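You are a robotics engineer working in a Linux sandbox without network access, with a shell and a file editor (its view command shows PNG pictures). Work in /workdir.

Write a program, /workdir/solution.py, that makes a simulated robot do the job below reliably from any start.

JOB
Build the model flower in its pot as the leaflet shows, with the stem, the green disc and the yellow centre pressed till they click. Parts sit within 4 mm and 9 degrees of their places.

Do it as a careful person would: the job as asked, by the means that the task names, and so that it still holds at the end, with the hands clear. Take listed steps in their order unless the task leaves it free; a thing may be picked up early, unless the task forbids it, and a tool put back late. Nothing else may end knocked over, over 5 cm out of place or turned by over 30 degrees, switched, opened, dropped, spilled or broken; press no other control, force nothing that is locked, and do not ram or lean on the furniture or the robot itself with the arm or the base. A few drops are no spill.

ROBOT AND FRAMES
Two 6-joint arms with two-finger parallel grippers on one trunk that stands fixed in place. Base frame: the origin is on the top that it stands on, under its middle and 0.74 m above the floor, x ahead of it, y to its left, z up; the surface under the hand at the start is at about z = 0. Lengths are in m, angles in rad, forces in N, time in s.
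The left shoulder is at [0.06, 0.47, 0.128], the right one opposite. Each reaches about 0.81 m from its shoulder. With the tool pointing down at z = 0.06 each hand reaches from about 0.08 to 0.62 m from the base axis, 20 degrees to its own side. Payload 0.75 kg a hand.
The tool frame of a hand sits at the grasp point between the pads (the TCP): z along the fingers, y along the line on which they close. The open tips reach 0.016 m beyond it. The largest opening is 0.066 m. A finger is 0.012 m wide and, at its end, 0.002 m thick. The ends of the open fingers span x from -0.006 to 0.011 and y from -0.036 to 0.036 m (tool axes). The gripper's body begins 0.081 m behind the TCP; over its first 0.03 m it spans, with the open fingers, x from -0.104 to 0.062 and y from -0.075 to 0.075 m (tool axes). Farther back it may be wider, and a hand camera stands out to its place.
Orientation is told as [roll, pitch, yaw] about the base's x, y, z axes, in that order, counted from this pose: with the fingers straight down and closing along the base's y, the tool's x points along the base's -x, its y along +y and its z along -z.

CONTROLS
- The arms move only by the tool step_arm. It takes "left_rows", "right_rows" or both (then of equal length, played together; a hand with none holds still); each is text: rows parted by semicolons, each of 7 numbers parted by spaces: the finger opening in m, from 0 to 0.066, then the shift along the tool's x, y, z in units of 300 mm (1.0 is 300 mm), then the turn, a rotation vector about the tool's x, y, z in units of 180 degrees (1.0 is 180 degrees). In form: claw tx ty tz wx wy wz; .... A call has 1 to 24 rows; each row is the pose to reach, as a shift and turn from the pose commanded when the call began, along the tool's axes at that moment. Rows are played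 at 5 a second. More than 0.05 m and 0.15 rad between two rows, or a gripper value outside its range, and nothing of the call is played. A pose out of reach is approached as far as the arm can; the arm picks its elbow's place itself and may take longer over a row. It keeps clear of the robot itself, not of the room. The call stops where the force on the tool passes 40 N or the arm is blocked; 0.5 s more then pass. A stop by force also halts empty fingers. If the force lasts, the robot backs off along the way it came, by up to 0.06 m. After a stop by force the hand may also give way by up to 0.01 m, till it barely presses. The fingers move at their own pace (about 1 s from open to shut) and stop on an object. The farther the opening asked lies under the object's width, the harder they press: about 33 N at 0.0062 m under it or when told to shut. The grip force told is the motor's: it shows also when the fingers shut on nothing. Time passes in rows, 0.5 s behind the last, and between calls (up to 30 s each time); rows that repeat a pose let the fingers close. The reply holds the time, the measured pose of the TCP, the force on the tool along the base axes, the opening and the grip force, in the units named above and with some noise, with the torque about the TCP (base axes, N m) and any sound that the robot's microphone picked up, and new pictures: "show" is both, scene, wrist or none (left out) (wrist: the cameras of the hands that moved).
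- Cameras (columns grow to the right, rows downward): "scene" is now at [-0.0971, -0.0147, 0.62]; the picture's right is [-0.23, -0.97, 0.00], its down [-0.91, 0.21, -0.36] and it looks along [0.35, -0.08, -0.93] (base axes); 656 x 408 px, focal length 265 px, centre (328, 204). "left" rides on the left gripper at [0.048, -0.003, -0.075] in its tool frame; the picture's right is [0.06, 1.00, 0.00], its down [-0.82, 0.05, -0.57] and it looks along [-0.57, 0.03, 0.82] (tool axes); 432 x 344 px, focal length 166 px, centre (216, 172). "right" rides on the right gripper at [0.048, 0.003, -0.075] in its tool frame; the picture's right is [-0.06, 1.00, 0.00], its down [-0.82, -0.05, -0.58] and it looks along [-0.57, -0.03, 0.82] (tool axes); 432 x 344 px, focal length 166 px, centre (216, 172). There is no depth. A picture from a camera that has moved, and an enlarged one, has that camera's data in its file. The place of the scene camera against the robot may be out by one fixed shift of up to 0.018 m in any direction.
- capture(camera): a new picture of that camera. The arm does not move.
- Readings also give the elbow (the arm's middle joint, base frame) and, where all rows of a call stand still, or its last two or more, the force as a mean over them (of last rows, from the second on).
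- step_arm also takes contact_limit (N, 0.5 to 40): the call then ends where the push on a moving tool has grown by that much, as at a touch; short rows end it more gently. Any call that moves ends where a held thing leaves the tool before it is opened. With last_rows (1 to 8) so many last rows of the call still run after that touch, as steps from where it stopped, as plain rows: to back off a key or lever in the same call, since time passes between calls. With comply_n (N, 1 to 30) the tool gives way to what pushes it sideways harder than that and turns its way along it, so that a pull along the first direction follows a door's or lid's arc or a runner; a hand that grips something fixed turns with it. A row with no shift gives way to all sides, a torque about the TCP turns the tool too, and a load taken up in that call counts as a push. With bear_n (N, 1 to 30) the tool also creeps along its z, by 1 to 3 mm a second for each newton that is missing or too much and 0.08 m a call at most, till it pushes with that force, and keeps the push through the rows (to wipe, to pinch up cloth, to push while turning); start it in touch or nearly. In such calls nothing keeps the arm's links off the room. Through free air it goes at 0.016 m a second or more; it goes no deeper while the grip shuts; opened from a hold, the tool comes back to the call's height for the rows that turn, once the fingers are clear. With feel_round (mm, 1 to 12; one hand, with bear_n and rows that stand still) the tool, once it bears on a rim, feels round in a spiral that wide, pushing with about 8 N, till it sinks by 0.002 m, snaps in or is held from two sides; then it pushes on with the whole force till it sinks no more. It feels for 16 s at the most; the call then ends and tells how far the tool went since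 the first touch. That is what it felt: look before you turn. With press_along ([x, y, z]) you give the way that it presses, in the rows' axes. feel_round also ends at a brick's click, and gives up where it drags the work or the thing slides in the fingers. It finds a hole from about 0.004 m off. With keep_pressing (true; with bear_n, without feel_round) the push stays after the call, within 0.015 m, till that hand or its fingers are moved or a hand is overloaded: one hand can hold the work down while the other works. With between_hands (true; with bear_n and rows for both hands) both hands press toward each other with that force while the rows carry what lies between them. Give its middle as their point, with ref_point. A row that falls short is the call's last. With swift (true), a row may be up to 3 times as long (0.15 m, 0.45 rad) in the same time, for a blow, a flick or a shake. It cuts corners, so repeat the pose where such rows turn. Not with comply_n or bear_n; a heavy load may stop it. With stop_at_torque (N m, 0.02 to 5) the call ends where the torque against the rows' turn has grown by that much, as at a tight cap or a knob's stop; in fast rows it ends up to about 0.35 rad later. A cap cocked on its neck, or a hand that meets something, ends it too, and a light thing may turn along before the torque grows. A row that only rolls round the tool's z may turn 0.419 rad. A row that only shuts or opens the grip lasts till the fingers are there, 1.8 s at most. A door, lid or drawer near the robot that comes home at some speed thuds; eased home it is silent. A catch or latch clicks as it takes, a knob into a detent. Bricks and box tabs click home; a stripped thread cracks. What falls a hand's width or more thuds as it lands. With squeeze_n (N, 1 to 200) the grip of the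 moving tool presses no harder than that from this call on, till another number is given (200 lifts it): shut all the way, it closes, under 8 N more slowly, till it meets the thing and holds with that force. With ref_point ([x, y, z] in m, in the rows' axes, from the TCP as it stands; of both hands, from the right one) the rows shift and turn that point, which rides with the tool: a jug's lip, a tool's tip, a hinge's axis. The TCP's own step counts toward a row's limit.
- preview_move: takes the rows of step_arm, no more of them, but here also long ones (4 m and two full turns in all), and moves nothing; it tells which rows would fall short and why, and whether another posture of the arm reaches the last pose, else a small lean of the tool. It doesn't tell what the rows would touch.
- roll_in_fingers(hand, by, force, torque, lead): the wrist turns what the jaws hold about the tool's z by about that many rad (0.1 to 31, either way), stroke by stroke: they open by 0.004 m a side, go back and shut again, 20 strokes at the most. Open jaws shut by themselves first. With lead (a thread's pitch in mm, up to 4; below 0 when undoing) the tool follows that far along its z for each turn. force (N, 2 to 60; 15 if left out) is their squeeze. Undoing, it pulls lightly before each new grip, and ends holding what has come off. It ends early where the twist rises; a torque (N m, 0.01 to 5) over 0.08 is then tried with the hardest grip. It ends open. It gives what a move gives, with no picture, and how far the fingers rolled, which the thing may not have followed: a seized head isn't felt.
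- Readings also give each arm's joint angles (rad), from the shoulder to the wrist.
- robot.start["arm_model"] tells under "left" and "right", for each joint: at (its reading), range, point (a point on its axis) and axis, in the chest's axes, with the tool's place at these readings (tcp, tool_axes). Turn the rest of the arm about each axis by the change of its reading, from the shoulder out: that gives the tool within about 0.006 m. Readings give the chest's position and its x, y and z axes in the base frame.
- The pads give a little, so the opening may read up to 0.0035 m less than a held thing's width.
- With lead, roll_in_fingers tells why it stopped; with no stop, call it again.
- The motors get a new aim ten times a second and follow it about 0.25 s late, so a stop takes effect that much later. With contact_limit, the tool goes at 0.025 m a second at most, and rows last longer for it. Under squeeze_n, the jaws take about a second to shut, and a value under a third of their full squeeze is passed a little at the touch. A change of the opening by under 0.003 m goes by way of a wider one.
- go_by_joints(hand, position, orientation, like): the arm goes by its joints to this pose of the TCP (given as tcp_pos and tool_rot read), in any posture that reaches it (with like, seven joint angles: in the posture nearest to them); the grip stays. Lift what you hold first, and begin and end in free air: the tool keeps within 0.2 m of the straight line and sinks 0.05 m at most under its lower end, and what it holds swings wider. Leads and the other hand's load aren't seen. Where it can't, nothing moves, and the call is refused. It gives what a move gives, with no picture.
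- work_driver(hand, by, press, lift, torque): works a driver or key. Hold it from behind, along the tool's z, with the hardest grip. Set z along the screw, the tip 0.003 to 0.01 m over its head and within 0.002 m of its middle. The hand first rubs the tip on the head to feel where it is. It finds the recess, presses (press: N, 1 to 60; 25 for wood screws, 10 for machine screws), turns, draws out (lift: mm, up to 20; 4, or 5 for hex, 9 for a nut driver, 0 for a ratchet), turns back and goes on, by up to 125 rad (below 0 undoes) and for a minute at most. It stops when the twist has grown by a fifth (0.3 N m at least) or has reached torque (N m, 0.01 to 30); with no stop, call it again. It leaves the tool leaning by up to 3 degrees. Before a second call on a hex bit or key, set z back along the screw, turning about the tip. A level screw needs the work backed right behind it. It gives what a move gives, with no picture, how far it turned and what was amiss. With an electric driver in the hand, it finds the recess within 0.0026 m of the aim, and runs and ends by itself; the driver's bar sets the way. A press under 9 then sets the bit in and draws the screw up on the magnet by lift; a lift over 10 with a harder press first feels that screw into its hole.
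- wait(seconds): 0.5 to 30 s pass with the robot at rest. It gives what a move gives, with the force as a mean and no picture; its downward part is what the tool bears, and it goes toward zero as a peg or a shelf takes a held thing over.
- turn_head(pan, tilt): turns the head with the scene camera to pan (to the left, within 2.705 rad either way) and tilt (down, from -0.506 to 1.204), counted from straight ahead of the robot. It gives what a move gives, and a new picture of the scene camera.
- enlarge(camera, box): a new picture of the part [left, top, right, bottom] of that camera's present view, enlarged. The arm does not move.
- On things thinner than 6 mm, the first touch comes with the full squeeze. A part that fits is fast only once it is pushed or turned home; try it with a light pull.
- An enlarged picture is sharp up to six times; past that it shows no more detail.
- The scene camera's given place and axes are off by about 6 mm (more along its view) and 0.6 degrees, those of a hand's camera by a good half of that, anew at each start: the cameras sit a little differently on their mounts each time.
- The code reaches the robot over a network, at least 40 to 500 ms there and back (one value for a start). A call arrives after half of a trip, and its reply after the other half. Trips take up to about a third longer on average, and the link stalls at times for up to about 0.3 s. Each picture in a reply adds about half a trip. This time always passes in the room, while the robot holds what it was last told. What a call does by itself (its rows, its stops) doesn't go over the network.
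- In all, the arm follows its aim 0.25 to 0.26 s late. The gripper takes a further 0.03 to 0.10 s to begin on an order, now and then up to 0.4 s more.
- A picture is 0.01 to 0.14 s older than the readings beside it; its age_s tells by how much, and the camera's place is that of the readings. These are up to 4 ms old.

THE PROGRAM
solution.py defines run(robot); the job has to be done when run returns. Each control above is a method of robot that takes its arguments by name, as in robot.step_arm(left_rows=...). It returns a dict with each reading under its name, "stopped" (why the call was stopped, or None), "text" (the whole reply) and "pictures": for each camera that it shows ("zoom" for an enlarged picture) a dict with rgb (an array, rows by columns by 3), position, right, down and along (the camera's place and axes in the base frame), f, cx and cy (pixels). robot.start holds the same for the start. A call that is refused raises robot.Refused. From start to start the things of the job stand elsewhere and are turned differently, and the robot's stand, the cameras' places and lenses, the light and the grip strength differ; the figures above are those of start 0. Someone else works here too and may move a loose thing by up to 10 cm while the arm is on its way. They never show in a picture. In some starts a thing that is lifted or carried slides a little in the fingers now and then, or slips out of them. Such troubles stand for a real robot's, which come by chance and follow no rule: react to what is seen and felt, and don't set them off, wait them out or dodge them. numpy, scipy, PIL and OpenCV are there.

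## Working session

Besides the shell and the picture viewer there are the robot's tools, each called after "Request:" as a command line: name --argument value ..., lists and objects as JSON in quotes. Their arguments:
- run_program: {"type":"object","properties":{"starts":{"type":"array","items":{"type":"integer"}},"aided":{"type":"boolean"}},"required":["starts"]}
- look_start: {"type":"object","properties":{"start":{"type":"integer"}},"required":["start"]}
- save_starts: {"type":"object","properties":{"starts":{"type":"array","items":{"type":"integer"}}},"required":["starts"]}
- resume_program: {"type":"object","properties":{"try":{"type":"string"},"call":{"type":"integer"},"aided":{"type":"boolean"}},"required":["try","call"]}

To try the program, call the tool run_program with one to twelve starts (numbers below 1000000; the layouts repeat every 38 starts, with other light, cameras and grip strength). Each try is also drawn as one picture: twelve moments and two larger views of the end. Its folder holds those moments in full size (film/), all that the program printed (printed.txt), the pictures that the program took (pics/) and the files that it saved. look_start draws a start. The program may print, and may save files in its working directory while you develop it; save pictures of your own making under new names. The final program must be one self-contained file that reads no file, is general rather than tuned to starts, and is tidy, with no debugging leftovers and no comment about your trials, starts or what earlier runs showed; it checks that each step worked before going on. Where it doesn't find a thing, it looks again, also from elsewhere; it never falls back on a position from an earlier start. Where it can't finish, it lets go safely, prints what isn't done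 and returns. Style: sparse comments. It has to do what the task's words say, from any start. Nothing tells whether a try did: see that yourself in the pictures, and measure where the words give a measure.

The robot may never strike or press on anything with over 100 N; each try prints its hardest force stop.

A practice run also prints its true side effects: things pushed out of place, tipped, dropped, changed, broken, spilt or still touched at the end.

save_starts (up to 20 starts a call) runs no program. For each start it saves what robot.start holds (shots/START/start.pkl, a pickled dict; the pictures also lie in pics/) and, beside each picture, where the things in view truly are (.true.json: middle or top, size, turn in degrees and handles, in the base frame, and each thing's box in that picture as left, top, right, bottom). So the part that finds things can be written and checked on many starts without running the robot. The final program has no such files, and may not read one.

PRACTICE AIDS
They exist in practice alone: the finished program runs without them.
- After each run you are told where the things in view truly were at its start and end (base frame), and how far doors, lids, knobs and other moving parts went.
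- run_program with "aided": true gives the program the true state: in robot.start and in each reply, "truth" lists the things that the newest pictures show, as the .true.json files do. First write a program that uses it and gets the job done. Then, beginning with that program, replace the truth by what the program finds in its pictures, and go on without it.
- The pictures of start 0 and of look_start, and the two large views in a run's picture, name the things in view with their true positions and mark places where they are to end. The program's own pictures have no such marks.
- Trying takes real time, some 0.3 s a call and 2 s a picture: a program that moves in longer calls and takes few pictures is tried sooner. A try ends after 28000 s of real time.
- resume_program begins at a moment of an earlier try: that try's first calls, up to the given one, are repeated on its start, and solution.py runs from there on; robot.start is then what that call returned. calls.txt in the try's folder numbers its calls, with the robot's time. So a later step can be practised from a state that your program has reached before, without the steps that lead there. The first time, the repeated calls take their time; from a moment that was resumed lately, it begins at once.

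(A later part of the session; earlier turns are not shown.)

```bash
cd /workdir; cat src/g_survey.py src/h_holds.py
```

```text
# ---------------------------------------------------------------- finding things

LEVEL = slack([10, 10, 0.01], [0.01, 0.01, 4])


def grown(mask, pixels):
    return cv2.dilate(mask, cv2.getStructuringElement(cv2.MORPH_ELLIPSE, (2 * int(pixels) + 1,) * 2))


def lay(view, nodes, T, gains):
    """Slide the first node level from T to where the nodes cover the most gain; gives the gain and the pose."""
    nodes[0].put(T)
    masks = [view.holes(nodes) if tint == 'holes' else view.coloured([n for n in nodes if n.shape.tint == tint])
             for tint in gains]
    x, y, w, h = cv2.boundingRect(sum(masks))
    if not w:
        return 0.0, T
    total = sum(cv2.filter2D(gain, -1, mask[y:y + h, x:x + w].astype(np.float32), borderType=cv2.BORDER_CONSTANT)
                for gain, mask in zip(gains.values(), masks))
    _, best, _, at = cv2.minMaxLoc(total)
    middle = nodes[0].middle
    moved = view.on_plane(view.project(middle) + at - (x + w // 2, y + h // 2), middle[2])
    return best, pose(p=moved - middle) @ T


def resting(shape, R, point):
    """The shape turned by R, lying on the point."""
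    low = apply(R, shape.points)[:, 2].min()
    return pose(p=point - np.r_[apply(R, shape.middle)[:2], low]) @ R


def guesses(view, shape, point, blockers):
    """Rough poses, best first, of a part that shows as the patch of its colour nearest to the point."""
    node = Node(pose(p=point - shape.middle), shape=shape)
    view = view.shrunk(max(round(1.3 * MM * view.scale(node)), 1))
    known = 1 - view.mask(blockers)
    tint = view.tint(shape.tint) * known
    solid = cv2.morphologyEx((tint > 0.5).astype(np.uint8), cv2.MORPH_OPEN, np.ones((2, 2), np.uint8))
    labels = cv2.connectedComponents(grown(solid, 4))[1]
    v, u = np.nonzero(solid)
    if len(u) < 20:
        return []
    away = np.linalg.norm(np.c_[u, v] - view.project(point), axis=1) / view.scale(node)
    patch = labels == np.argmax(np.bincount(labels[v, u], np.exp(-(away / 0.025) ** 2)))
    gains = {shape.tint: ((tint * patch - 0.45) * known).astype(np.float32)}
    if shape.holes:
        gains['holes'] = view.hollows(15 * MM * view.scale(node)) * patch
    found = []
    for R in RESTS[shape]:
        tries = [lay(view, [node], resting(shape, turn(EZ, yaw * DEG) @ R, point), gains) for yaw in range(0, 360, 10)]
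        best = max(range(36), key=lambda k: tries[k][0])
        found += [tries[best], max((tries[best - k] for k in range(12, 25)), key=lambda t: t[0])]
    return sorted(found, key=lambda t: -t[0])


def coverage(view, node, blockers):
    """The share of a shape that is in view, and the share of that which has its colour."""
    P = apply(node.world, node.shape.dots)
    uv = view.project(P)
    shown = view.inside(uv) & ~hidden(view.eye.world[:3, 3], P, [b for b in blockers if b is not node], 2 * MM)
    if not shown.any():
        return 0.0, 0.0
    return shown.mean(), view.sample(grown(view.tint(node.shape.tint), 1), uv[None, shown]).mean()


class Bench:
    """What stands where on the table."""

    def __init__(self, robot, arms):
        self.robot, self.arms = robot, arms
        self.mast = Node(shape=MAST)
        self.leaflet, self.pot = Node(upright((FAR, 0, 0), -np.pi / 2), shape=LEAFLET), Node(shape=POT)
        self.boards = [Node(shape=shape) for shape in BOARDS]
        self.loose, self.built = [], []
        picture = robot.turn_head(pan=0.0, tilt=1.04)['pictures']['scene']
        self.scene = View(picture, Node(camera_pose(picture)))

    @property
    def things(self):
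        return [self.mast, self.leaflet, self.pot] + self.boards + self.built + self.loose

    @property
    def blockers(self):
        return [node for node in self.things if node not in self.boards] + [n for a in self.arms for n in a.base]

    @property
    def limbs(self):
        return [node for arm in self.arms for node in arm.body + arm.load]

    def look(self, point, radius):
        return zoom(self.robot, 'scene', self.scene, point, radius)

    def overview(self):
        return View(self.robot.capture(camera='scene')['pictures']['scene'], self.scene.eye)

    def calibrate(self):
        """Place the scene camera by the plates under the arms, then by the boards as well."""
        pivot = Node(shift(0.1))
        self.scene.eye.attach(pivot)
        sights = [Sight(self.look(plate.middle * [1, 0.92, 0], 0.1), plate, [turret], 8 * MM)
                  for plate, turret in (arm.base for arm in self.arms)]
        given = {pivot: pivot.T}
        fit(sights, {pivot: slack(20, 0.4)}, (50, 35, 20, 10, 5, 3))
        sights += self.find_furniture(self.overview())
        fit(sights, {pivot: slack(20, 0.4), **dict.fromkeys(self.boards, LEVEL)}, prior=given)
        self.scene.eye.attach(None)

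    def find_furniture(self, view):
        top = view.overhead()
        front = [self.mast] + self.limbs + [node for arm in self.arms for node in arm.base]
        for node, x, y in ((self.leaflet, 0.55, 0), (self.boards[0], 0.3, 0.22), (self.boards[1], 0.3, -0.22)):
            gain = (top.tint(node.shape.tint) - 0.4) * (1 - top.mask(front))
            gain[:, np.abs(np.linspace(WIDE, -WIDE, top.w) - y) > node.shape.high[0] + 0.2] = -0.4
            node.put(max((lay(top, [node], upright((x, y, 0), yaw * DEG), {node.shape.tint: gain})
                          for yaw in range(-120, -59, 3)), key=lambda t: t[0])[1])
            fit([Sight(view, node, front)], {node: LEVEL}, (6, 4, 3))
            front = front + [node]
        sights = [Sight(self.look(board.middle, 0.15), board, self.blockers + self.limbs) for board in self.boards]
        fit(sights, dict.fromkeys(self.boards, LEVEL))
        return sights

    def find_pot(self, view):
        pot, group = self.pot, [self.pot] + self.built
        before = pot.T
        top = view.overhead()
        for _ in range(2):
            gain, pot.T = lay(top, [pot], pot.T, {'clay': (top.tint('clay') - 0.25) * (1 - top.mask([self.leaflet]))})
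        if gain < 40:
            pot.T = before
            raise Trouble('the pot is not in view')
        close = self.look(pot.middle + EZ * 0.04, 0.12)
        if gap(before, pot.T)[0] < 0.008:
            pot.T = before
        else:
            small = close.shrunk(2)
            gains = {node.shape.tint: small.tint(node.shape.tint) - 0.4 for node in group}
            gains['holes'] = 2 * small.hollows(15 * MM * small.scale(pot))
            pot.T = max([lay(small, group, T, gains) for T in [pot.T @ turn(EZ, a * DEG) for a in range(0, 360, 6)]],
                        key=lambda t: t[0])[1]
        fit([Sight(close, node, self.blockers + self.limbs) for node in group], {pot: LEVEL})

    def landing(self, view, uv):
        """Where the ray through a pixel first meets something, and what that is."""
        P = np.array([view.on_plane(uv, z) for z in np.arange(0.21, -MM, -2 * MM)])
        hits = [(np.argmax(inside), node) for node in self.boards + [self.pot] + self.built
                for inside in [node.shape.distance(apply(inv(node.world), P)) < MM] if inside.any()]
        index, node = min(hits, key=lambda hit: hit[0], default=(-1, None))
        return P[index], node

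    def settle(self, part, eye):
        """Move a part along the line of sight until it lies on what is under it."""
        P = apply(part.world, part.shape.dots)
        ray = eye.world[:3, 3] - part.middle
        under = [n for n in self.boards + [self.pot] + self.built
                 if norm(n.middle - part.middle) < n.shape.radius + part.shape.radius]

        def cost(d):
            air = min([P[:, 2].min() + d[2]] + [n.shape.distance(apply(inv(n.world), P + d)).min() for n in under])
            return abs(air) + 0.15 * abs(d[2])

        if not self.in_stand(part):
            part.put(pose(p=min((ray / ray[2] * z for z in np.arange(-25, 25, 0.5) * MM), key=cost)) @ part.world)

    def in_stand(self, part):
        return part.shape is STEM and gap(part.world, self.boards[0].world @ STEM_STAND)[0] < 0.006

    def missing(self, shape):
        held = [part for arm in self.arms for part in arm.load]
        return COUNTS[shape] - sum(part.shape is shape for part in self.loose + self.built + held)

    def seats(self, shape):
        """The places that are still free for parts of this shape."""
        base = next(n for n in self.built if n.shape is DISC) if shape in (PETAL, CENTRE) else self.pot
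        return [Node(T, base) for T in SEATS[shape]
                if not any(part.shape is shape and gap(part.T, T)[0] < 0.008 for part in self.built)]

    def discover(self, view, look, front):
        """Add the parts that show in the view and are not known yet."""
        for tint in ('green', 'pink', 'yellow'):
            spent = np.zeros((view.h, view.w), np.uint8)
            for _ in range(14):
                shapes = [shape for shape in COUNTS if shape.tint == tint and self.missing(shape) > 0]
                known = [n for n in self.blockers if n.shape.tint == tint] + front + [self.leaflet]
                left = (view.tint(tint) > 0.5) & (grown(view.mask(known) | view.coloured([self.pot]), 2) + spent == 0)
                count, labels, stats, middles = cv2.connectedComponentsWithStats(left.astype(np.uint8))
                if count < 2 or not shapes:
                    break
                best = 1 + np.argmax(stats[1:, cv2.CC_STAT_AREA])
                point, support = self.landing(view, middles[best])
                if stats[best, cv2.CC_STAT_AREA] * (norm(point - view.eye.world[:3, 3]) / view.f) ** 2 < 80 * MM ** 2:
                    break
                blockers = [node for node in self.blockers if node is not support] + front
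                if not (NEAR < point[0] < FAR and abs(point[1]) < WIDE
                        and self.recognise(look(point, 0.085), shapes, point, blockers)):
                    spent |= labels == best

    def recognise(self, view, shapes, point, blockers):
        options = sorted(((gain, T, shape) for shape in shapes for gain, T in guesses(view, shape, point, blockers)),
                         key=lambda o: -o[0])
        fits = []
        for gain, T, shape in options[:6]:
            if gain > max(0.7 * options[0][0], 15):
                part = Node(T, shape=shape)
                sight = Sight(view, part, blockers)
                fit([sight], {part: freedom(part)}, (10, 6, 3))
                usual = abs(tilt_of(T) - tilt_of(RESTS[shape][0])) < 0.1
                fits.append((sight.score() + gain / options[0][0] + 0.1 * usual, part))
        if not fits:
            return False
        part = max(fits, key=lambda f: f[0])[1]
        if coverage(view, part, blockers)[1] < 0.6:
            return False
        self.settle(part, view.eye)
        self.loose.append(part)
        return True

    def survey(self):
        view = self.overview()
        self.find_furniture(view)
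        self.find_pot(view)
        for parts, enough in ((self.loose, 0.8), (self.built, 0.5)):
            seen = [coverage(view, part, self.things + self.limbs if self.in_stand(part) else self.blockers + self.limbs)
                    for part in parts]
            parts[:] = [part for part, (shown, tinted) in zip(parts, seen) if shown < 0.25 or tinted > enough]
        stem = Node(self.boards[0].world @ STEM_STAND, shape=STEM)
        if self.missing(STEM) and coverage(view, stem, self.things + self.limbs)[1] > 0.8:
            self.loose.append(stem)
        self.discover(view, self.look, self.limbs)

    def pin_down(self, part, shots):
        """Fix a part's pose from the scene camera and the hand's pictures (view, fingers); gives the match."""
        point = part.middle * [1, 1, 0] + EZ * apply(part.world, part.shape.points)[:, 2].min()
        blockers = [node for node in self.blockers if node is not part]
        above = [node for node in blockers if node is not self.pot or point[2] < 0.05]
        scene = self.look(part.middle, part.shape.radius + 0.035)
        starts = [part.world] + [T for _, T in guesses(shots[0][0], part.shape, point, shots[0][1])[:3]
                                 + guesses(scene, part.shape, point, above + self.limbs)[:4]]
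        if self.in_stand(part):
            starts, blockers = starts[:1], blockers + self.boards
        elif part.shape is STEM:
            starts = [T @ turn(EZ, a * DEG) for T in starts[:4] for a in (0, 30, 60)]
        mounts = {view.eye.parent: view.eye.parent.T for view, _ in shots}
        sights = [Sight(scene, part, blockers + self.limbs)] + [Sight(v, part, blockers + f) for v, f in shots]
        middle, best = part.middle, (0, part.world)
        for k, T in enumerate(starts):
            if any(gap(T, other)[1] < 0.2 for other in starts[:k]):
                continue
            part.put(pose(p=middle - apply(T, part.shape.middle)) @ T)
            part.T[:3, 3] += best_shifts(scene, [part], above + self.limbs, 0.02)[0]
            for view, fingers in shots:
                view.eye.parent.put(mounts[view.eye.parent])
                view.eye.parent.T[:3, 3] -= best_shifts(view, [part], fingers, 0.035)[0]
            fit(sights, {part: freedom(part), **dict.fromkeys(mounts, slack(6, 2.5))}, (16, 10, 6, 4, 3))
            best = max(best, (tally(sights), part.world), key=lambda b: b[0])
        part.put(best[1])
        self.settle(part, scene.eye)
        return best[0]


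def freedom(part):
    if part.shape is STEM and tilt_of(part.world) < 0.3:
        return slack([5, 5, 1], [1, 1, 5])
    return slack(6, 12)


# ---------------------------------------------------------------- ways to hold the parts

NEVER = np.inf
STANDOFF, HOVER, LIFT = 0.06, 0.024, 0.03


@dataclasses.dataclass(eq=False)
class Hold:
    """A hand on a part: the tool's pose in the part's frame, and how ill that suits putting the part in."""
    hand: str
    T: np.ndarray
    zone: str
    width: float
    cost: float


def pinch(point, closing, down, lean, depth):
    """Both tool poses that lean from down and reach depth (mm) past the point (mm) with their lowest corner."""
    approach = rot(closing * lean * DEG) @ down
    angle = max(abs(lean) * DEG, 1e-3)
    inset = min(depth / 2 / np.sin(angle), 5)
    back = depth / np.cos(angle) - inset * np.tan(angle)
    for y in (closing, -closing):
        R = np.c_[np.cross(y, approach), y, approach]
        on_tool = TIP + np.array([np.sign(R[:, 0] @ down) * (5 - inset), 0, -back]) * MM
        yield pose(R, np.multiply(point, MM) - R @ on_tool)


def holds(zone, width, point, depth, ways, leans, cost=lambda lean, T: NEVER):
    return [Hold(hand, T, zone, width * MM, cost(lean, T)) for hand in HANDS for closing, down in ways
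            for lean in leans for T in pinch(point, closing, down, lean, depth)]


def all_round(down, step=30):
    return [(rot(EZ * a * DEG) @ EY, rot(EZ * a * DEG) @ down) for a in range(0, 360, step)]


def blade_holds(width, thick, point, slope, cost):
    along, _, normal = rot(-EY * slope * DEG).T
    flat = [(normal, rot(normal * a * DEG) @ -along) for a in range(-120, 121, 30)]
    return (holds('blade', width, point, 3.3, [(EY, -normal)], range(-45, 46, 15), lambda lean, T: cost)
            + holds('blade', width, point, 3.3, [(EY, normal)], range(-40, 41, 20))
            + holds('blade', thick, point, 4, flat, [0])
            + [hold for d in (-16, 11) for hold in
               holds('blade', 0.88 * width, point + d * along, 3.3, [(EY, -normal), (EY, normal)], (-30, 0, 30))])


HOLDS = {
    STEM: holds('middle', 15.8, (0, 0, 60), 9, all_round(-EX), (-45, -30, 0),
                lambda lean, T: (lean + 45) / 45 + 2 * (T[2, 0] < 0))
    + holds('foot', 15.8, (0, 0, 14), 9, all_round(-EX), (0, 30)),
    LEAF: holds('root', 10, (-2.5, 0, 10), 5, [(EY, -EZ)], (-60, -45, -30, -15, -6, 0, 6, 12, 20), lambda lean, T: 0)
    + holds('root', 10, (0, 0, 8), 4, [(EY, EX)], (-15, 0, 15))
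    + holds('root', 6, (0, 0, -9), 5, [(EY, EZ)], range(-60, 61, 20)) + blade_holds(33.8, 3.5, (34.9, 0, 38), 38, 4),
    DISC: holds('peg', 9, (0, 0, 5), 4.2, all_round(-EZ), (10, 25, 40), lambda lean, T: lean / 50)
    + holds('rim', 58, (0, 0, -5), 7, all_round(-EZ), (20, 50), lambda lean, T: 1.5)
    + holds('hub', 19.5, (0, 0, -24), 5, all_round(EZ, 45), (20, 60)),
    PETAL: holds('root', 9.4, (2, 0, 2), 4.5, [(EY, -EZ)], range(-50, 11, 10), lambda lean, T: abs(lean + 15) / 70)
    + holds('root', 9.4, (-0.5, 0, 2), 4.5, [(EY, -EZ)], (20, 28, 36, 45), lambda lean, T: lean / 45)
    + holds('root', 4.6, (0, 0, -6), 4, [(EY, EZ)], range(-40, 41, 20)) + blade_holds(26.4, 3, (40, 0, 8.3), 11, 8),
    CENTRE: holds('rim', 46, (0, 0, 12), 5.5, all_round(-EZ), (10, 25, 40), lambda lean, T: lean / 50)
    + holds('hub', 21.9, (0, 0, 2), 3.3, all_round(EZ, 45), (10, 40))
    + holds('hub', 22, (0, 0, 11), 2, [(EZ, down) for _, down in all_round(EX)], [0]),
}


def askew(hold, angle):
    """The hold leant sideways, for a part that lies awkwardly."""
    pivot = TIP - (3 * MM + hold.width / 2 * abs(np.sin(angle))) * EZ
    T = hold.T @ pose(p=TIP - 3 * MM * EZ) @ turn(EX, angle) @ pose(p=-pivot)
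    return dataclasses.replace(hold, T=T, width=hold.width * np.cos(angle) + 6 * MM * abs(np.sin(angle)))


def freeing(hold):
    """The opening that lets go of a part."""
    return min(hold.width + (0.004 if hold.width < 0.0095 else 0.012), FULL_OPEN)


def strain(q):
    return 0.4 * abs(q[3]) + 0.1 * abs(q[5]) + ramp(q[4], 0.6, 0.25) + ramp(q[2], 0.95, 0.6) + ramp(abs(q[5]), 2.7, 3)


def risk(room):
    return NEVER if room < -1.5 * MM else max(4 - room / MM, 0) ** 2 / 9


def gripper(T, opening):
    return [Node(T, shape=PALM)] + [Node(T @ shift(y=s * opening / 2), shape=FINGERS[s]) for s in (1, -1)]


Step = collections.namedtuple('Step', 'kind hold where')


class Planner:
    """Finds the cheapest chain of picking, passing, setting down and putting in for one part."""
    PASS, REST, ASKEW, ASIDE = 3.5, 3.0, 4.0, 16.0

    def __init__(self, bench, part, seats, doubts, rng):
        self.bench, self.part, self.shape, self.seats, self.doubts, self.rng = bench, part, part.shape, seats, doubts, rng
        self.others = [node for node in bench.things if node is not part]
        self.spaces = {arm.hand: Space(arm, self.others) for arm in bench.arms}
        self.finish, self.on_spot = functools.cache(self.finish), functools.cache(self.on_spot)

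    def through(self, hold, stops, opening, margin=0.12):
        """The cost of passing tool poses, each with the extra room that it needs."""
        joints, space = [], self.spaces[hold.hand]
        for T, _ in stops:
            joints.append(ik(hold.hand, T, margin))
            if joints[-1] is None or np.abs(joints[-1] - joints[0]).max() > 1:
                return NEVER
        room = 1.0
        for T, extra in stops:
            room = min(room, space.hand_room(T, opening, hold.width) - extra * MM)
            if risk(room) == NEVER:
                return NEVER
        return risk(min(room, space.arm_room(joints[0]) - 0.012)) + max(map(strain, joints))

    def pick(self, hold, at):
        """Cost and opening for taking the part where it lies."""
        T, best = at @ hold.T, (NEVER, None)
        stops = [(T @ shift(z=-back), extra) for back, extra in ((0, 0), (STANDOFF, 7), (0.012, 2), (0.03, 2))]
        stops += [(shift(z=up) @ T, 2) for up in (2.5 * MM, LIFT)]
        for more, price in ((4, 1.5), (7, 0.6), (15, 0)) if T[2, 2] < -0.4 else ():
            opening = min(hold.width + more * MM, FULL_OPEN)
            cost = price + self.through(hold, stops, opening)
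            if cost >= best[0]:
                break
            best = cost, opening
        return best

    def insertion(self, hold, at):
        if hold.cost == NEVER:
            return NEVER
        T = at @ shift(z=ENTRY[self.shape] - 6 * MM) @ hold.T
        stops = [(T, -2), (shift(z=HOVER + 6 * MM) @ T, 5), (T @ shift(z=-0.04), 0), (shift(z=0.008) @ T, 0)]
        if hold in HOLDS[self.shape]:
            return hold.cost + self.through(hold, stops, freeing(hold))
        return hold.cost + self.through(hold, [(T, extra - 2) for T, extra in stops], freeing(hold), 0.05)

    def finish(self, hold):
        """Cost and seat for putting the part in with this hold."""
        cost, seat = min(((self.insertion(hold, seat.world) + extra, seat) for seat, extra in self.seats.items()),
                         key=lambda option: option[0])
        if self.shape is DISC and hold in HOLDS[DISC]:
            # The hidden socket may lie an eighth of a turn further round.
            cost = max(cost, min(self.insertion(hold, s.world @ turn(EZ, np.pi / 4)) for s in self.seats))
        return cost + self.doubt('insert', hold), seat

    def doubt(self, kind, hold):
        return sum(2.5 / (1 + (gap(hold.T, bad.hold.T)[1] / 0.3) ** 2) for bad in self.doubts
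                   if (bad.kind, bad.hold.hand, bad.hold.zone) == (kind, hold.hand, hold.zone))

    def spots(self):
        """Poses in which the part would lie flat and free, the roomiest first."""
        P = Cloud(self.others + [node for arm in self.bench.arms for node in arm.base]).P
        found = []
        for x, y, yaw in self.rng.uniform((0.06, -0.42, 0), (0.52, 0.42, 2 * np.pi), (1500, 3)):
            T = resting(self.shape, turn(EZ, yaw) @ RESTS[self.shape][0], np.array([x, y, 0]))
            near = P[(np.abs(P[:, 0] - x) < 0.12) & (np.abs(P[:, 1] - y) < 0.12)]
            R = rot(EZ * yaw)[:2, :2]
            own = apply(T, self.shape.points)[:, :2] @ R
            flat = near[:, :2] @ R
            away = np.maximum(own.min(0) - flat, flat - own.max(0)).max(1)
            free = away[near[:, 2] > 6.5 * MM].min(initial=0.05)
            if free > 0.012:
                found.append((-min(free, 0.035), len(found), shift(z=near[away < 0.005, 2].max(initial=0)) @ T))
        return [T for _, _, T in sorted(found)[:300]]

    def on_spot(self, hold, index):
        return self.pick(hold, self.spots[index])[0]

    def rest(self, first, second):
        """Cost and pose for setting the part down so that it can be taken with the second hold."""
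        best, tried = (NEVER, None), 0
        for index, T in enumerate(self.spots):
            if all(ik(h.hand, T @ h.T, 0.1) is not None for h in (first, second)):
                cost = self.on_spot(second, index) + 0.5 * self.on_spot(first, index)
                best = min(best, (cost, T), key=lambda option: option[0])
                tried += 1 if cost == NEVER else 5
                if tried > 60:
                    break
        return best

    def meeting(self, first, second):
        """Cost and pose of the part for passing it from the first hold to the second."""
        giver = np.vstack([apply(node.T, node.shape.dots) for node in gripper(first.T, freeing(first))])
        room = min(node.shape.distance(apply(inv(node.T), giver)).min()
                   for back in (0, 0.03) for node in gripper(second.T @ shift(z=-back), second.width + 0.015))
        best, found = (NEVER, None), 0
        if room < 6 * MM:
            return best
        across = unit(sum(-SIDE[h.hand] * h.T[:3, 2] for h in (first, second)))
        facing = Rotation.align_vectors([EY], [across])[0].as_matrix()
        for _ in range(120):
            R = rot(self.rng.normal(0, 0.3, 3)) @ rot(EY * self.rng.uniform(0, 2 * np.pi)) @ facing
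            T = pose(R, self.rng.uniform((0.1, -0.22, 0.1), (0.42, 0.22, 0.38)))
            if all(ik(h.hand, T @ h.T, 0.15) is not None for h in (first, second)):
                cost = 3 * T[2, 3] + risk(self.spaces['left'].things.room(T, self.shape) - 0.025) + 0.5 * sum(
                    self.through(h, [(T @ h.T @ shift(z=-back), 24) for back in (0, STANDOFF)], FULL_OPEN, 0.15)
                    for h in (first, second))
                best = min(best, (cost + risk(room - 8 * MM), T), key=lambda option: option[0])
                found += cost < NEVER
                if found > 5:
                    break
        return best

    def changes(self, hold):
        """The holds that can follow on this one, and how."""
        def from_above(h):
            return (RESTS[self.shape][0] @ h.T)[2, 2] < -0.4

        for other in HOLDS[self.shape]:
            if from_above(hold) and from_above(other):
                yield self.REST, 'rest', other
            if other.hand != hold.hand and other.zone != hold.zone and other.T[:3, 2] @ hold.T[:3, 2] < 0.35:
                yield self.PASS, 'pass', other

    def plan(self, held=None):
        """The steps from where the part lies, or from the hold that has it, to its seat."""
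        queue, order, done, budget = [], itertools.count(), set(), 250

        def offer(cost, ahead, *entry):
            if cost + ahead < NEVER:
                heapq.heappush(queue, (cost + ahead, next(order), cost, *entry))

        def offer_picks(cost, ways):
            for way in ways:
                price, opening = self.pick(way, self.part.world)
                offer(cost + price + self.doubt('pick', way), 0, 'reached', way, [Step('pick', way, opening)], None)

        def ahead_of(hold):
            return min(self.finish(hold)[0], self.REST + 4)

        if held:
            offer(0, 0, 'reached', held, [], None)
        else:
            offer_picks(0, HOLDS[self.shape])
            for k in (1, 2, 3):
                offer(self.ASKEW + k, 3, 'askew', None, [], 15 * k * DEG)
        while queue:
            _, _, cost, kind, hold, steps, before = heapq.heappop(queue)
            if kind == 'finished':
                return steps
            if kind == 'askew':
                offer_picks(cost, [askew(way, s * before) for way in HOLDS[self.shape] for s in (1, -1)])
            elif kind == 'spread':
                for price, change, other in self.changes(hold):
                    offer(cost + price + self.doubt(change, other), 1.5 + ahead_of(other), change, other, steps, hold)
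            elif kind == 'reached' and hold not in done:
                done.add(hold)
                price, seat = self.finish(hold)
                offer(cost + price, 0, 'finished', hold, steps + [Step('insert', hold, seat)], None)
                offer(cost + self.ASIDE, 0, 'finished', hold, steps + [Step('aside', hold, None)], None)
                offer(cost, self.REST + 1.5, 'spread', hold, steps, None)
            elif hold not in done and budget > 0:
                price, where = (self.rest if kind == 'rest' else self.meeting)(before, hold)
                offer(cost + price, ahead_of(hold), 'reached', hold, steps + [Step(kind, hold, where)], None)
                budget -= 1
        raise Trouble('no way found to take up the %s' % NAMES[self.shape])
```

```bash
cd /workdir; cat src/i_job.py
```

```text
# ---------------------------------------------------------------- the job

# Height of the mouth above the seat, and the elevation from which the other hand watches it.
MOUTH = {STEM: (0, 28), LEAF: (0, 28), DISC: (-0.023, 5), PETAL: (0, 28), CENTRE: (0.004, 10)}


class Job:
    def __init__(self, robot):
        self.rng = np.random.default_rng(0)
        self.arms = {hand: Arm(robot, hand, self.heard) for hand in HANDS}
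        self.bench = Bench(robot, list(self.arms.values()))
        self.clicks, self.doubts, self.step, self.proud = 0, [], None, None

    def heard(self, reply):
        self.clicks += any(line.startswith('heard') and ('snap' in line or 'click' in line)
                           for line in reply['text'].splitlines())
        for arm in self.arms.values():
            arm.note(reply)

    def other(self, arm):
        return self.arms[OTHER[arm.hand]]

    def space(self, arm, more=()):
        other = self.other(arm)
        return Space(arm, self.bench.things + other.body + other.base + other.load + [Node(shape=HEAD), *more])

    def sights(self, views, nodes):
        return [Sight(view, node, self.bench.blockers + self.bench.limbs) for view in views for node in nodes]

    # ------------------------------------------------------------ moving

    def go(self, arm, T):
        q = ik(arm.hand, T, 0.02)
        if q is None:
            raise Trouble('%s arm cannot reach' % arm.hand)
        arm.forget()
        arm.travel(self.space(arm).route(q, self.rng))

    def park(self, arm):
        T = pose(DOWN, (0.28, 0.52 * SIDE[arm.hand], 0.28))
        if max(gap(arm.read, T)) > 0.05:
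            self.go(arm, T)

    def post(self, arm, marks, blockers, elevation, distances, avoid, ghosts=()):
        """Bring the hand's camera to where it sees the marks."""
        arm.claw = FULL_OPEN
        options = self.space(arm, ghosts).lookouts(marks, blockers, elevation, distances, avoid, self.whim)
        for q in itertools.islice(options, 4):
            try:
                route = self.space(arm).route(q, self.rng)
            except Trouble:
                continue
            arm.forget()
            return arm.travel(route)
        raise Trouble('no place for the %s hand to look from' % arm.hand)

    def whim(self):
        return self.rng.uniform(0, min(len(self.doubts), 2))

    # ------------------------------------------------------------ looking

    def take_stock(self):
        for arm in sorted(self.arms.values(), key=lambda arm: -SIDE[arm.hand] * arm.read[1, 3]):
            self.park(arm)
        self.bench.survey()
        if self.proud not in self.bench.built:
            self.proud = None

    def search(self, shape):
        """Look with the hands' cameras where the scene camera may have missed a part."""
        bench = self.bench
        x, y, _ = bench.pot.middle
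        places = [(x + 0.09, y), (x, y), (0.55, 0.3), (0.55, -0.3), (0.3, 0.3), (0.3, -0.3), (0.02, 0.2), (0.02, -0.2)]
        for (x, y), arm in itertools.product(places, self.arms.values()):
            if y * SIDE[arm.hand] < -0.15:
                continue
            try:
                self.post(arm, box(-20, 20, -20, 20, 10, 30) * MM + (x, y, 0), bench.blockers, 50, (0.24, 0.3), [EX])
            except Trouble:
                continue
            view = arm.overview()
            lock_on([view], [bench.pot] + bench.boards + bench.built + bench.loose, arm.tool,
                    bench.blockers + arm.fingers, arm.fingers, 0.04, slack(6, 3))
            bench.discover(view, arm.look, arm.fingers)
            self.park(arm)
            if any(part.shape is shape for part in bench.loose):
                return
        raise Trouble('cannot find a %s' % NAMES[shape])

    def inspect(self, part):
        """Look at a loose part from two sides to learn just how it lies."""
        bench, shots = self.bench, []
        avoid = [unit(bench.scene.eye.world[:3, 3] - part.middle)]
        if part.shape in (PETAL, LEAF):
            avoid.append(unit(part.world[:3, 0] * [1, 1, 0]))
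        marks = apply(part.world, part.shape.dots[::len(part.shape.dots) // 20]) + EZ * 0.003
        for arm in sorted(self.arms.values(), key=lambda arm: -SIDE[arm.hand] * part.middle[1]):
            while len(shots) < 2:
                try:
                    self.post(arm, marks, [node for node in bench.blockers if node is not part], 45, (0.16, 0.2), avoid)
                except Trouble:
                    self.park(arm)
                    break
                shots.append(arm.snapshot(part.middle, part.shape.radius + 0.04))
                avoid.append(unit(arm.eye.world[:3, 3] - part.middle))
        if not shots or bench.pin_down(part, shots) < 0.42:
            bench.loose.remove(part)
            raise Trouble('the %s is not where it was' % NAMES[part.shape])

    def aim(self, arm, part, first=False):
        """Learn where the tool is against the part that it approaches."""
        view = arm.look(part.middle, part.shape.radius + (0.03 if first else 0.01))
        sights = self.sights([view], [part])
        if first:
            lock_on([view], [part], arm.tool, sights[0].blockers, arm.fingers, 0.03, slack(7, 4))
        fit(sights, {arm.tool: slack(4, 2), part: slack(0.7, 1)})
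        arm.adopt()
        if tally(sights) < 0.4:
            raise Trouble('the %s is not where it was' % NAMES[part.shape])

    def check_load(self, arm):
        """See how the part sits in the fingers."""
        part = arm.held
        if arm.opening < 0.8 * MM:
            raise Trouble('the %s slipped out' % NAMES[part.shape])
        sights = self.sights([arm.look(part.middle, part.shape.radius + 0.015)], [part])
        before, best = part.T, (0.4, part.T)
        for angle in (0, 12, -12, 28, -28, 50, -50):
            part.T = pose(p=TIP) @ turn(EY, angle * DEG) @ pose(p=-TIP) @ before
            fit(sights, {part: slack(3, 5)}, (24, 14, 8, 5, 3))
            best = max(best, (tally(sights) - abs(angle) / 400, part.T), key=lambda b: b[0])
            if best[0] > 0.65:
                break
        part.T = best[1]

    def views_of(self, arm, part, point, radius):
        return [self.other(arm).look(point, radius), self.bench.look(point, radius),
                arm.look(part.middle, max(part.shape.radius + 0.005, 0.045))]

    def landmarks(self, shape):
        wanted = {STEM: (), LEAF: (STEM,), DISC: (STEM,), PETAL: (STEM, DISC), CENTRE: (STEM, DISC, PETAL)}[shape]
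        return [node for node in self.bench.built[::-1] if node.shape in wanted] + [self.bench.pot]

    def adjust(self, views, part, seat, free):
        """Fit the part, what it goes into and the hands to all the pictures at once."""
        pot = self.bench.pot
        own, marks = self.sights(views, [part]), self.sights(views, self.landmarks(part.shape))
        free = {seat.parent: slack(0.3, [0.3, 0.3, 1]), pot: slack([1.5, 1.5, 0.7], [0.3, 0.3, 1]), **free,
                **{arm.tool: slack(3, 1.2) for arm in self.arms.values()}}
        fit(own + marks, free, (16, 10, 6, 4, 3), {pot: upright(pot.T[:3, 3] * [1, 1, 0], yaw_of(pot.T))})
        for arm in self.arms.values():
            arm.adopt()
        return min(tally(own), tally(own[:2]) + 0.1, tally(marks) + 0.1)

    def watch(self, arm, seat, first=False):
        """Where the held part is against its seat, from the other hand's, the scene and its own camera."""
        part, other, bench = arm.held, self.other(arm), self.bench
        point = seat.world[:3, 3] + EZ * (MOUTH[part.shape][0] + (0.025 if first else 0.01))
        views = self.views_of(arm, part, point, 0.1 if first else 0.06)
        if first:
            blockers = bench.blockers + bench.limbs
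            lock_on(views[:1], bench.built[::-1] + [bench.pot], other.tool, blockers,
                    other.fingers + arm.fingers + [part], 0.04, slack(10, 3))
            alike = [node for node in bench.built + bench.loose if node.shape.tint == part.shape.tint]
            lock_on(views[:2], [part], arm.tool, blockers, arm.fingers + alike, 0.022, slack(6, 3))
        if self.adjust(views, part, seat, {part: slack(2, 3)}) < 0.45:
            if first:
                raise Trouble('cannot see the %s over its place' % NAMES[part.shape])
            self.check_load(arm)
            return self.watch(arm, seat, True)
        return inv(seat.world) @ part.world

    def sits(self, arm, part, seat):
        """Whether a part that was let go is down in its seat; raises if it is not even in."""
        part.T = seat.T @ shift(z=1.5 * MM)
        match = self.adjust(self.views_of(arm, part, part.middle, 0.08), part, seat, {part: slack(3, 5)})
        D = inv(seat.world) @ part.world
        if match < 0.4 or norm(D[:2, 3]) > 5 * MM or D[2, 3] > ENTRY[part.shape] - 2 * MM:
            self.bench.built.remove(part)
            raise Trouble('the %s did not stay in' % NAMES[part.shape])
        return D[2, 3] < 2.2 * MM and tilt_of(D) < 8.5 * DEG

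    # ------------------------------------------------------------ handling

    def take(self, arm, part, hold, opening):
        def at(back):
            return part.world @ hold.T @ shift(z=-back)

        arm.claw = opening
        self.go(arm, at(STANDOFF))
        self.aim(arm, part, True)
        arm.way_out = -0.04 * at(0)[:3, 2]
        for back, step, close in ((0.02, 0.012, 2 * MM), (0, 0.005, 1.2 * MM)):
            for _ in range(2):
                arm.glide(at(back), step, 0.7 * close)
                self.aim(arm, part)
                if gap(arm.tool.T, at(back))[0] < close:
                    break
        arm.grip(0)
        if not max(hold.width - 4.5 * MM, 0.8 * MM) < arm.opening < hold.width + 4 * MM:
            arm.grip(opening)
            raise Trouble('the %s hand missed the %s' % (arm.hand, NAMES[part.shape]))
        arm.way_out = None

    def pick(self, part, step):
        arm = self.arms[step.hold.hand]
        self.park(self.other(arm))
        self.take(arm, part, step.hold, step.where)
        self.bench.loose.remove(part)
        part.attach(arm.tool)
        arm.held, arm.hold, arm.way_out = part, step.hold, EZ * LIFT
        arm.glide(shift(z=LIFT) @ arm.tool.T, 0.005)
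        arm.way_out = None
        self.check_load(arm)

    def let_go(self, arm, parent=None):
        part, arm.way_out = arm.held, -0.04 * arm.tool.T[:3, 2]
        arm.glide(arm.tool.T)
        part.attach(parent)
        arm.held = None
        arm.grip(max(freeing(arm.hold), arm.opening + 0.004))
        self.back_off(arm)

    def back_off(self, arm):
        way, arm.way_out = arm.way_out, None
        if way is not None:
            arm.glide(pose(p=way) @ arm.tool.T, 0.006)

    def hand_over(self, giver, step):
        taker, part = self.other(giver), giver.held
        self.park(taker)
        self.go(giver, step.where @ inv(part.T))
        self.check_load(giver)
        self.take(taker, part, step.hold, min(step.hold.width + 0.015, FULL_OPEN))
        taker.held, taker.hold = part, step.hold
        self.let_go(giver, taker.tool)
        self.check_load(taker)
        self.park(giver)

    def set_down(self, arm, where):
        part = arm.held
        self.park(self.other(arm))
        self.go(arm, shift(z=0.04) @ where @ inv(part.T))
        self.check_load(arm)
        arm.way_out = EZ * LIFT
        arm.glide(where @ inv(part.T), 0.005)
        self.bench.loose.append(part)
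        self.let_go(arm)

    def find_socket(self, arm):
        """Show the disc's underside to the scene camera to learn how its square socket lies."""
        disc, eye, space, options = arm.held, self.bench.scene.eye.world[:3, 3], self.space(arm), []
        for _ in range(3000):
            p = self.rng.uniform((0.1, -0.05, 0.28), (0.3, 0.25, 0.45)) * [1, SIDE[arm.hand], 1]
            off = self.rng.uniform(-0.6, 0.6, 3) * [1, 1, 0]
            R = Rotation.align_vectors([p - eye], [EZ])[0].as_matrix() @ rot(off) @ rot(EZ * self.rng.uniform(0, 7))
            q = ik(arm.hand, pose(R, p) @ inv(disc.T), 0.1)
            if q is not None:
                options.append((2 * norm(off) + 0.3 * norm(q - arm.q) + 5 * p[2], q))
        for _, q in sorted(options, key=lambda option: option[0]):
            if space.room(q) > 0.025:
                self.go(arm, fk(arm.hand, q))
                break
        view = self.bench.look(disc.middle, 0.06)
        lock_on([view], [disc], arm.tool, arm.fingers, [], 0.025, slack(8, 4))
        sights, before, scores = self.sights([view], [disc]), disc.T, []
        for angle in (0, np.pi / 4):
            disc.T = before @ turn(EZ, angle)
            fit(sights, {disc: slack(2, 4)}, (6, 4, 3))
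            scores.append(sum(m.mean() for m in sights[0].matches()[1:]))
        disc.T = before @ turn(EZ, np.pi / 4 * np.argmax(scores))
        if abs(scores[0] - scores[1]) < 0.15:
            raise Trouble("cannot make out the disc's socket")

    def insert(self, arm, seat):
        part, entry = arm.held, ENTRY[arm.held.shape]
        mouth, elevation = MOUTH[part.shape]

        def at(height, aside=(0, 0)):
            return seat.world @ shift(*aside, height) @ inv(part.T)

        self.park(self.other(arm))
        self.go(arm, at(entry + HOVER))
        joints = [ik(arm.hand, T, 0) for T in (at(entry + 3 * MM), at(0), at(0) @ shift(z=-0.04))]
        ghosts = [arm.ghost(q, freeing(arm.hold)) for q in joints + [arm.q] if q is not None]
        self.post(self.other(arm), apply(seat.world, box(-4, 4, -4, 4, 2, 8) * MM + EZ * mouth),
                  ghosts[0] + [n for n in self.bench.built if n.shape in (LEAF, PETAL) or part.shape is LEAF],
                  elevation, (0.19, 0.25), [unit(self.bench.scene.eye.world[:3, 3] - seat.world[:3, 3])], sum(ghosts, []))
        self.check_load(arm)
        self.watch(arm, seat, True)
        arm.way_out, misses = EZ * (entry + 0.015), 0
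        for attempt in range(10):
            aside = self.rng.normal(0, 0.5 * MM, 2) * (misses > 1)
            arm.glide(at(entry + 3 * MM, aside), 0.005, MM)
            D = self.watch(arm, seat)
            off = norm(apply(D, EZ * part.shape.low[2])[:2] - aside)
            if max(off / MM, norm(rotvec(D)) / DEG / 3) > 1.1 + 0.15 * attempt:
                continue
            arm.glide(at(entry - 7 * MM, aside), 0.001)
            if self.watch(arm, seat)[2, 3] < entry - 2.8 * MM:
                return self.send_home(arm, seat)
            misses += 1
            if misses > 4:
                break
        raise Trouble('the %s would not go in' % NAMES[part.shape])

    def send_home(self, arm, seat):
        part, space, clicks = arm.held, self.space(arm), self.clicks
        for height in np.arange(0, ENTRY[part.shape] - 5 * MM, MM):
            T = seat.world @ shift(z=height) @ inv(part.T)
            if space.hand_room(T, arm.opening) > -2 * MM:
                break
        arm.glide(T, 0.002)
        if part.shape in CLICKING and self.clicks == clicks:
            arm.push(T, 9)
        self.bench.built.append(part)
        self.proud = part if part.shape in CLICKING and self.clicks == clicks else None
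        self.let_go(arm, seat.parent)
        if not self.sits(arm, part, seat) and part.shape not in CLICKING:
            self.proud = part
        for _ in range(2):
            if self.proud:
                self.press(part, [arm])

    def press(self, part, arms):
        """Push a part home with the closed fingertips."""
        top = {STEM: (0, 0, 119.2), LEAF: (-2.5, 0, 15.3), DISC: (0, 0, 9.5), PETAL: (-1, 0, 3.8), CENTRE: (0, 0, 22)}
        planner, options = Planner(self.bench, part, {}, [], self.rng), []
        for hold in holds('top', 0, top[part.shape], 0.5, all_round(-EZ), (5, 20, 35)):
            T = part.world @ hold.T
            if self.arms[hold.hand] in arms:
                own = min(part.shape.distance(apply(hold.T, finger.dots)).min() for finger in FINGERS.values())
                cost = planner.through(hold.hand, [(T, -2)], 0) + planner.through(hold.hand, [(shift(z=0.03) @ T, 3)], 0.04)
                options.append((cost + risk(own + 2 * MM) + 3 * hold.T[2, 2] + self.whim(), hold))
        cost, hold = min(options, key=lambda option: option[0])
        if cost == NEVER:
            raise Trouble('cannot get at the %s to press it' % NAMES[part.shape])
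        arm, clicks = self.arms[hold.hand], self.clicks
        arm.claw = 0.04
        self.go(arm, shift(z=0.03) @ part.world @ hold.T)
        self.aim(arm, part, True)
        arm.grip(0.001)
        arm.way_out, T = EZ * 0.03, part.world @ hold.T
        for force in (6, 11, 16) if part.shape in CLICKING else (5,):
            if self.clicks == clicks:
                arm.glide(shift(z=4 * MM) @ T, 0.005, MM)
                arm.push(T, force)
        self.back_off(arm)
        if self.clicks > clicks or part.shape not in CLICKING:
            self.proud = None

    # ------------------------------------------------------------ deciding

    def choose(self, shape):
        """The next part, and its seats priced so that the other parts keep those that suit them."""
        bench = self.bench
        if not any(part.shape is shape for part in bench.loose):
            self.search(shape)
        parts, seats = [part for part in bench.loose if part.shape is shape], bench.seats(shape)
        if COUNTS[shape] == 1:
            return parts[0], None
        ways = [hold for hold in HOLDS[shape] if hold.cost < NEVER]
        planners = [Planner(bench, part, {}, [], self.rng) for part in parts]
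        picks = np.array([[planner.pick(hold, planner.part.world)[0] for hold in ways] for planner in planners])
        puts = np.array([[planners[0].insertion(hold, seat.world) for seat in seats] for hold in ways])
        costs = np.minimum((picks[:, :, None] + puts).min(1), 8)
        row, column = min(zip(*linear_sum_assignment(costs)), key=lambda pair: costs[pair] + self.whim())
        return parts[row], seats[column]

    def next_step(self, part, wanted, held=None):
        seats = {seat: 2.0 * bool(wanted and gap(seat.T, wanted.T)[0] > MM) for seat in self.bench.seats(part.shape)}
        self.step = Planner(self.bench, part, seats, self.doubts, self.rng).plan(held)[0]
        return self.step

    def advance(self, shape):
        """Bring one part of this shape to its seat, or to a better place on the table."""
        wanted = None
        if not any(arm.held for arm in self.arms.values()):
            part, wanted = self.choose(shape)
            self.inspect(part)
            self.pick(part, self.next_step(part, wanted))
        while arm := next((arm for arm in self.arms.values() if arm.held), None):
            if arm.held.shape is DISC and arm.hold.cost < NEVER:
                self.find_socket(arm)
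            step = self.next_step(arm.held, wanted, dataclasses.replace(arm.hold, T=inv(arm.held.T)))
            if step.kind == 'pass':
                self.hand_over(arm, step)
            elif step.kind == 'rest':
                self.set_down(arm, step.where)
            else:
                self.insert(arm, step.where)

    def lay_aside(self, arm):
        """Put down whatever the hand holds, however it hangs."""
        part, planner = arm.held, Planner(self.bench, arm.held, {}, [], self.rng)
        for spot in planner.spots:
            T = pose(rot(EZ * yaw_of(spot)) @ DOWN, apply(spot, part.shape.middle))
            T[2, 3] += 8 * MM - min(apply(T @ part.T, part.shape.points)[:, 2].min(), apply(T, TIP)[2])
            if planner.through(arm.hand, [(T, 0), (shift(z=0.04) @ T, 15)], freeing(arm.hold)) < 2:
                return self.set_down(arm, T @ part.T)
        raise Trouble('no room to put the %s down' % NAMES[part.shape])

    def recover(self, give_up):
        for arm in self.arms.values():
            if arm.held:
                arm.grip(0)
                if arm.opening < 0.8 * MM:
                    arm.held = None
            self.back_off(arm)
        for arm in self.arms.values():
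            if arm.held and give_up:
                self.lay_aside(arm)

    def undone(self):
        built = [part.shape for part in self.bench.built if part is not self.proud]
        return [shape for shape, count in COUNTS.items() for _ in range(count - built.count(shape))]

    def build(self):
        for arm in self.arms.values():
            arm.resync()
            self.park(arm)
            arm.calibrate()
        self.bench.calibrate()
        fewest, rounds, failures = len(self.undone()), 0, 0
        while rounds < 16:
            rounds, self.step = rounds + 1, None
            try:
                self.recover(failures % 3 == 2)
                self.take_stock()
                if not self.undone():
                    return
                if self.proud:
                    self.press(self.proud, self.bench.arms)
                else:
                    self.advance(self.undone()[0])
                failures = 0
            except (Trouble, self.bench.robot.Refused) as trouble:
                print('Setback: %s.' % trouble)
                failures += 1
                self.doubts += [self.step] if self.step else []
            if len(self.undone()) < fewest:
                fewest, rounds, self.doubts = len(self.undone()), 0, []

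    def withdraw(self):
        self.recover(True)
        for arm in self.arms.values():
            self.park(arm)


def run(robot):
    job = Job(robot)
    for stage in (job.build, job.withdraw):
        try:
            stage()
        except (Trouble, robot.Refused) as trouble:
            print('Stopped: %s.' % trouble)
    undone = ', '.join(NAMES[shape] for shape in job.undone())
    print('Not done: %s.' % undone if undone else 'The flower is built.')
```

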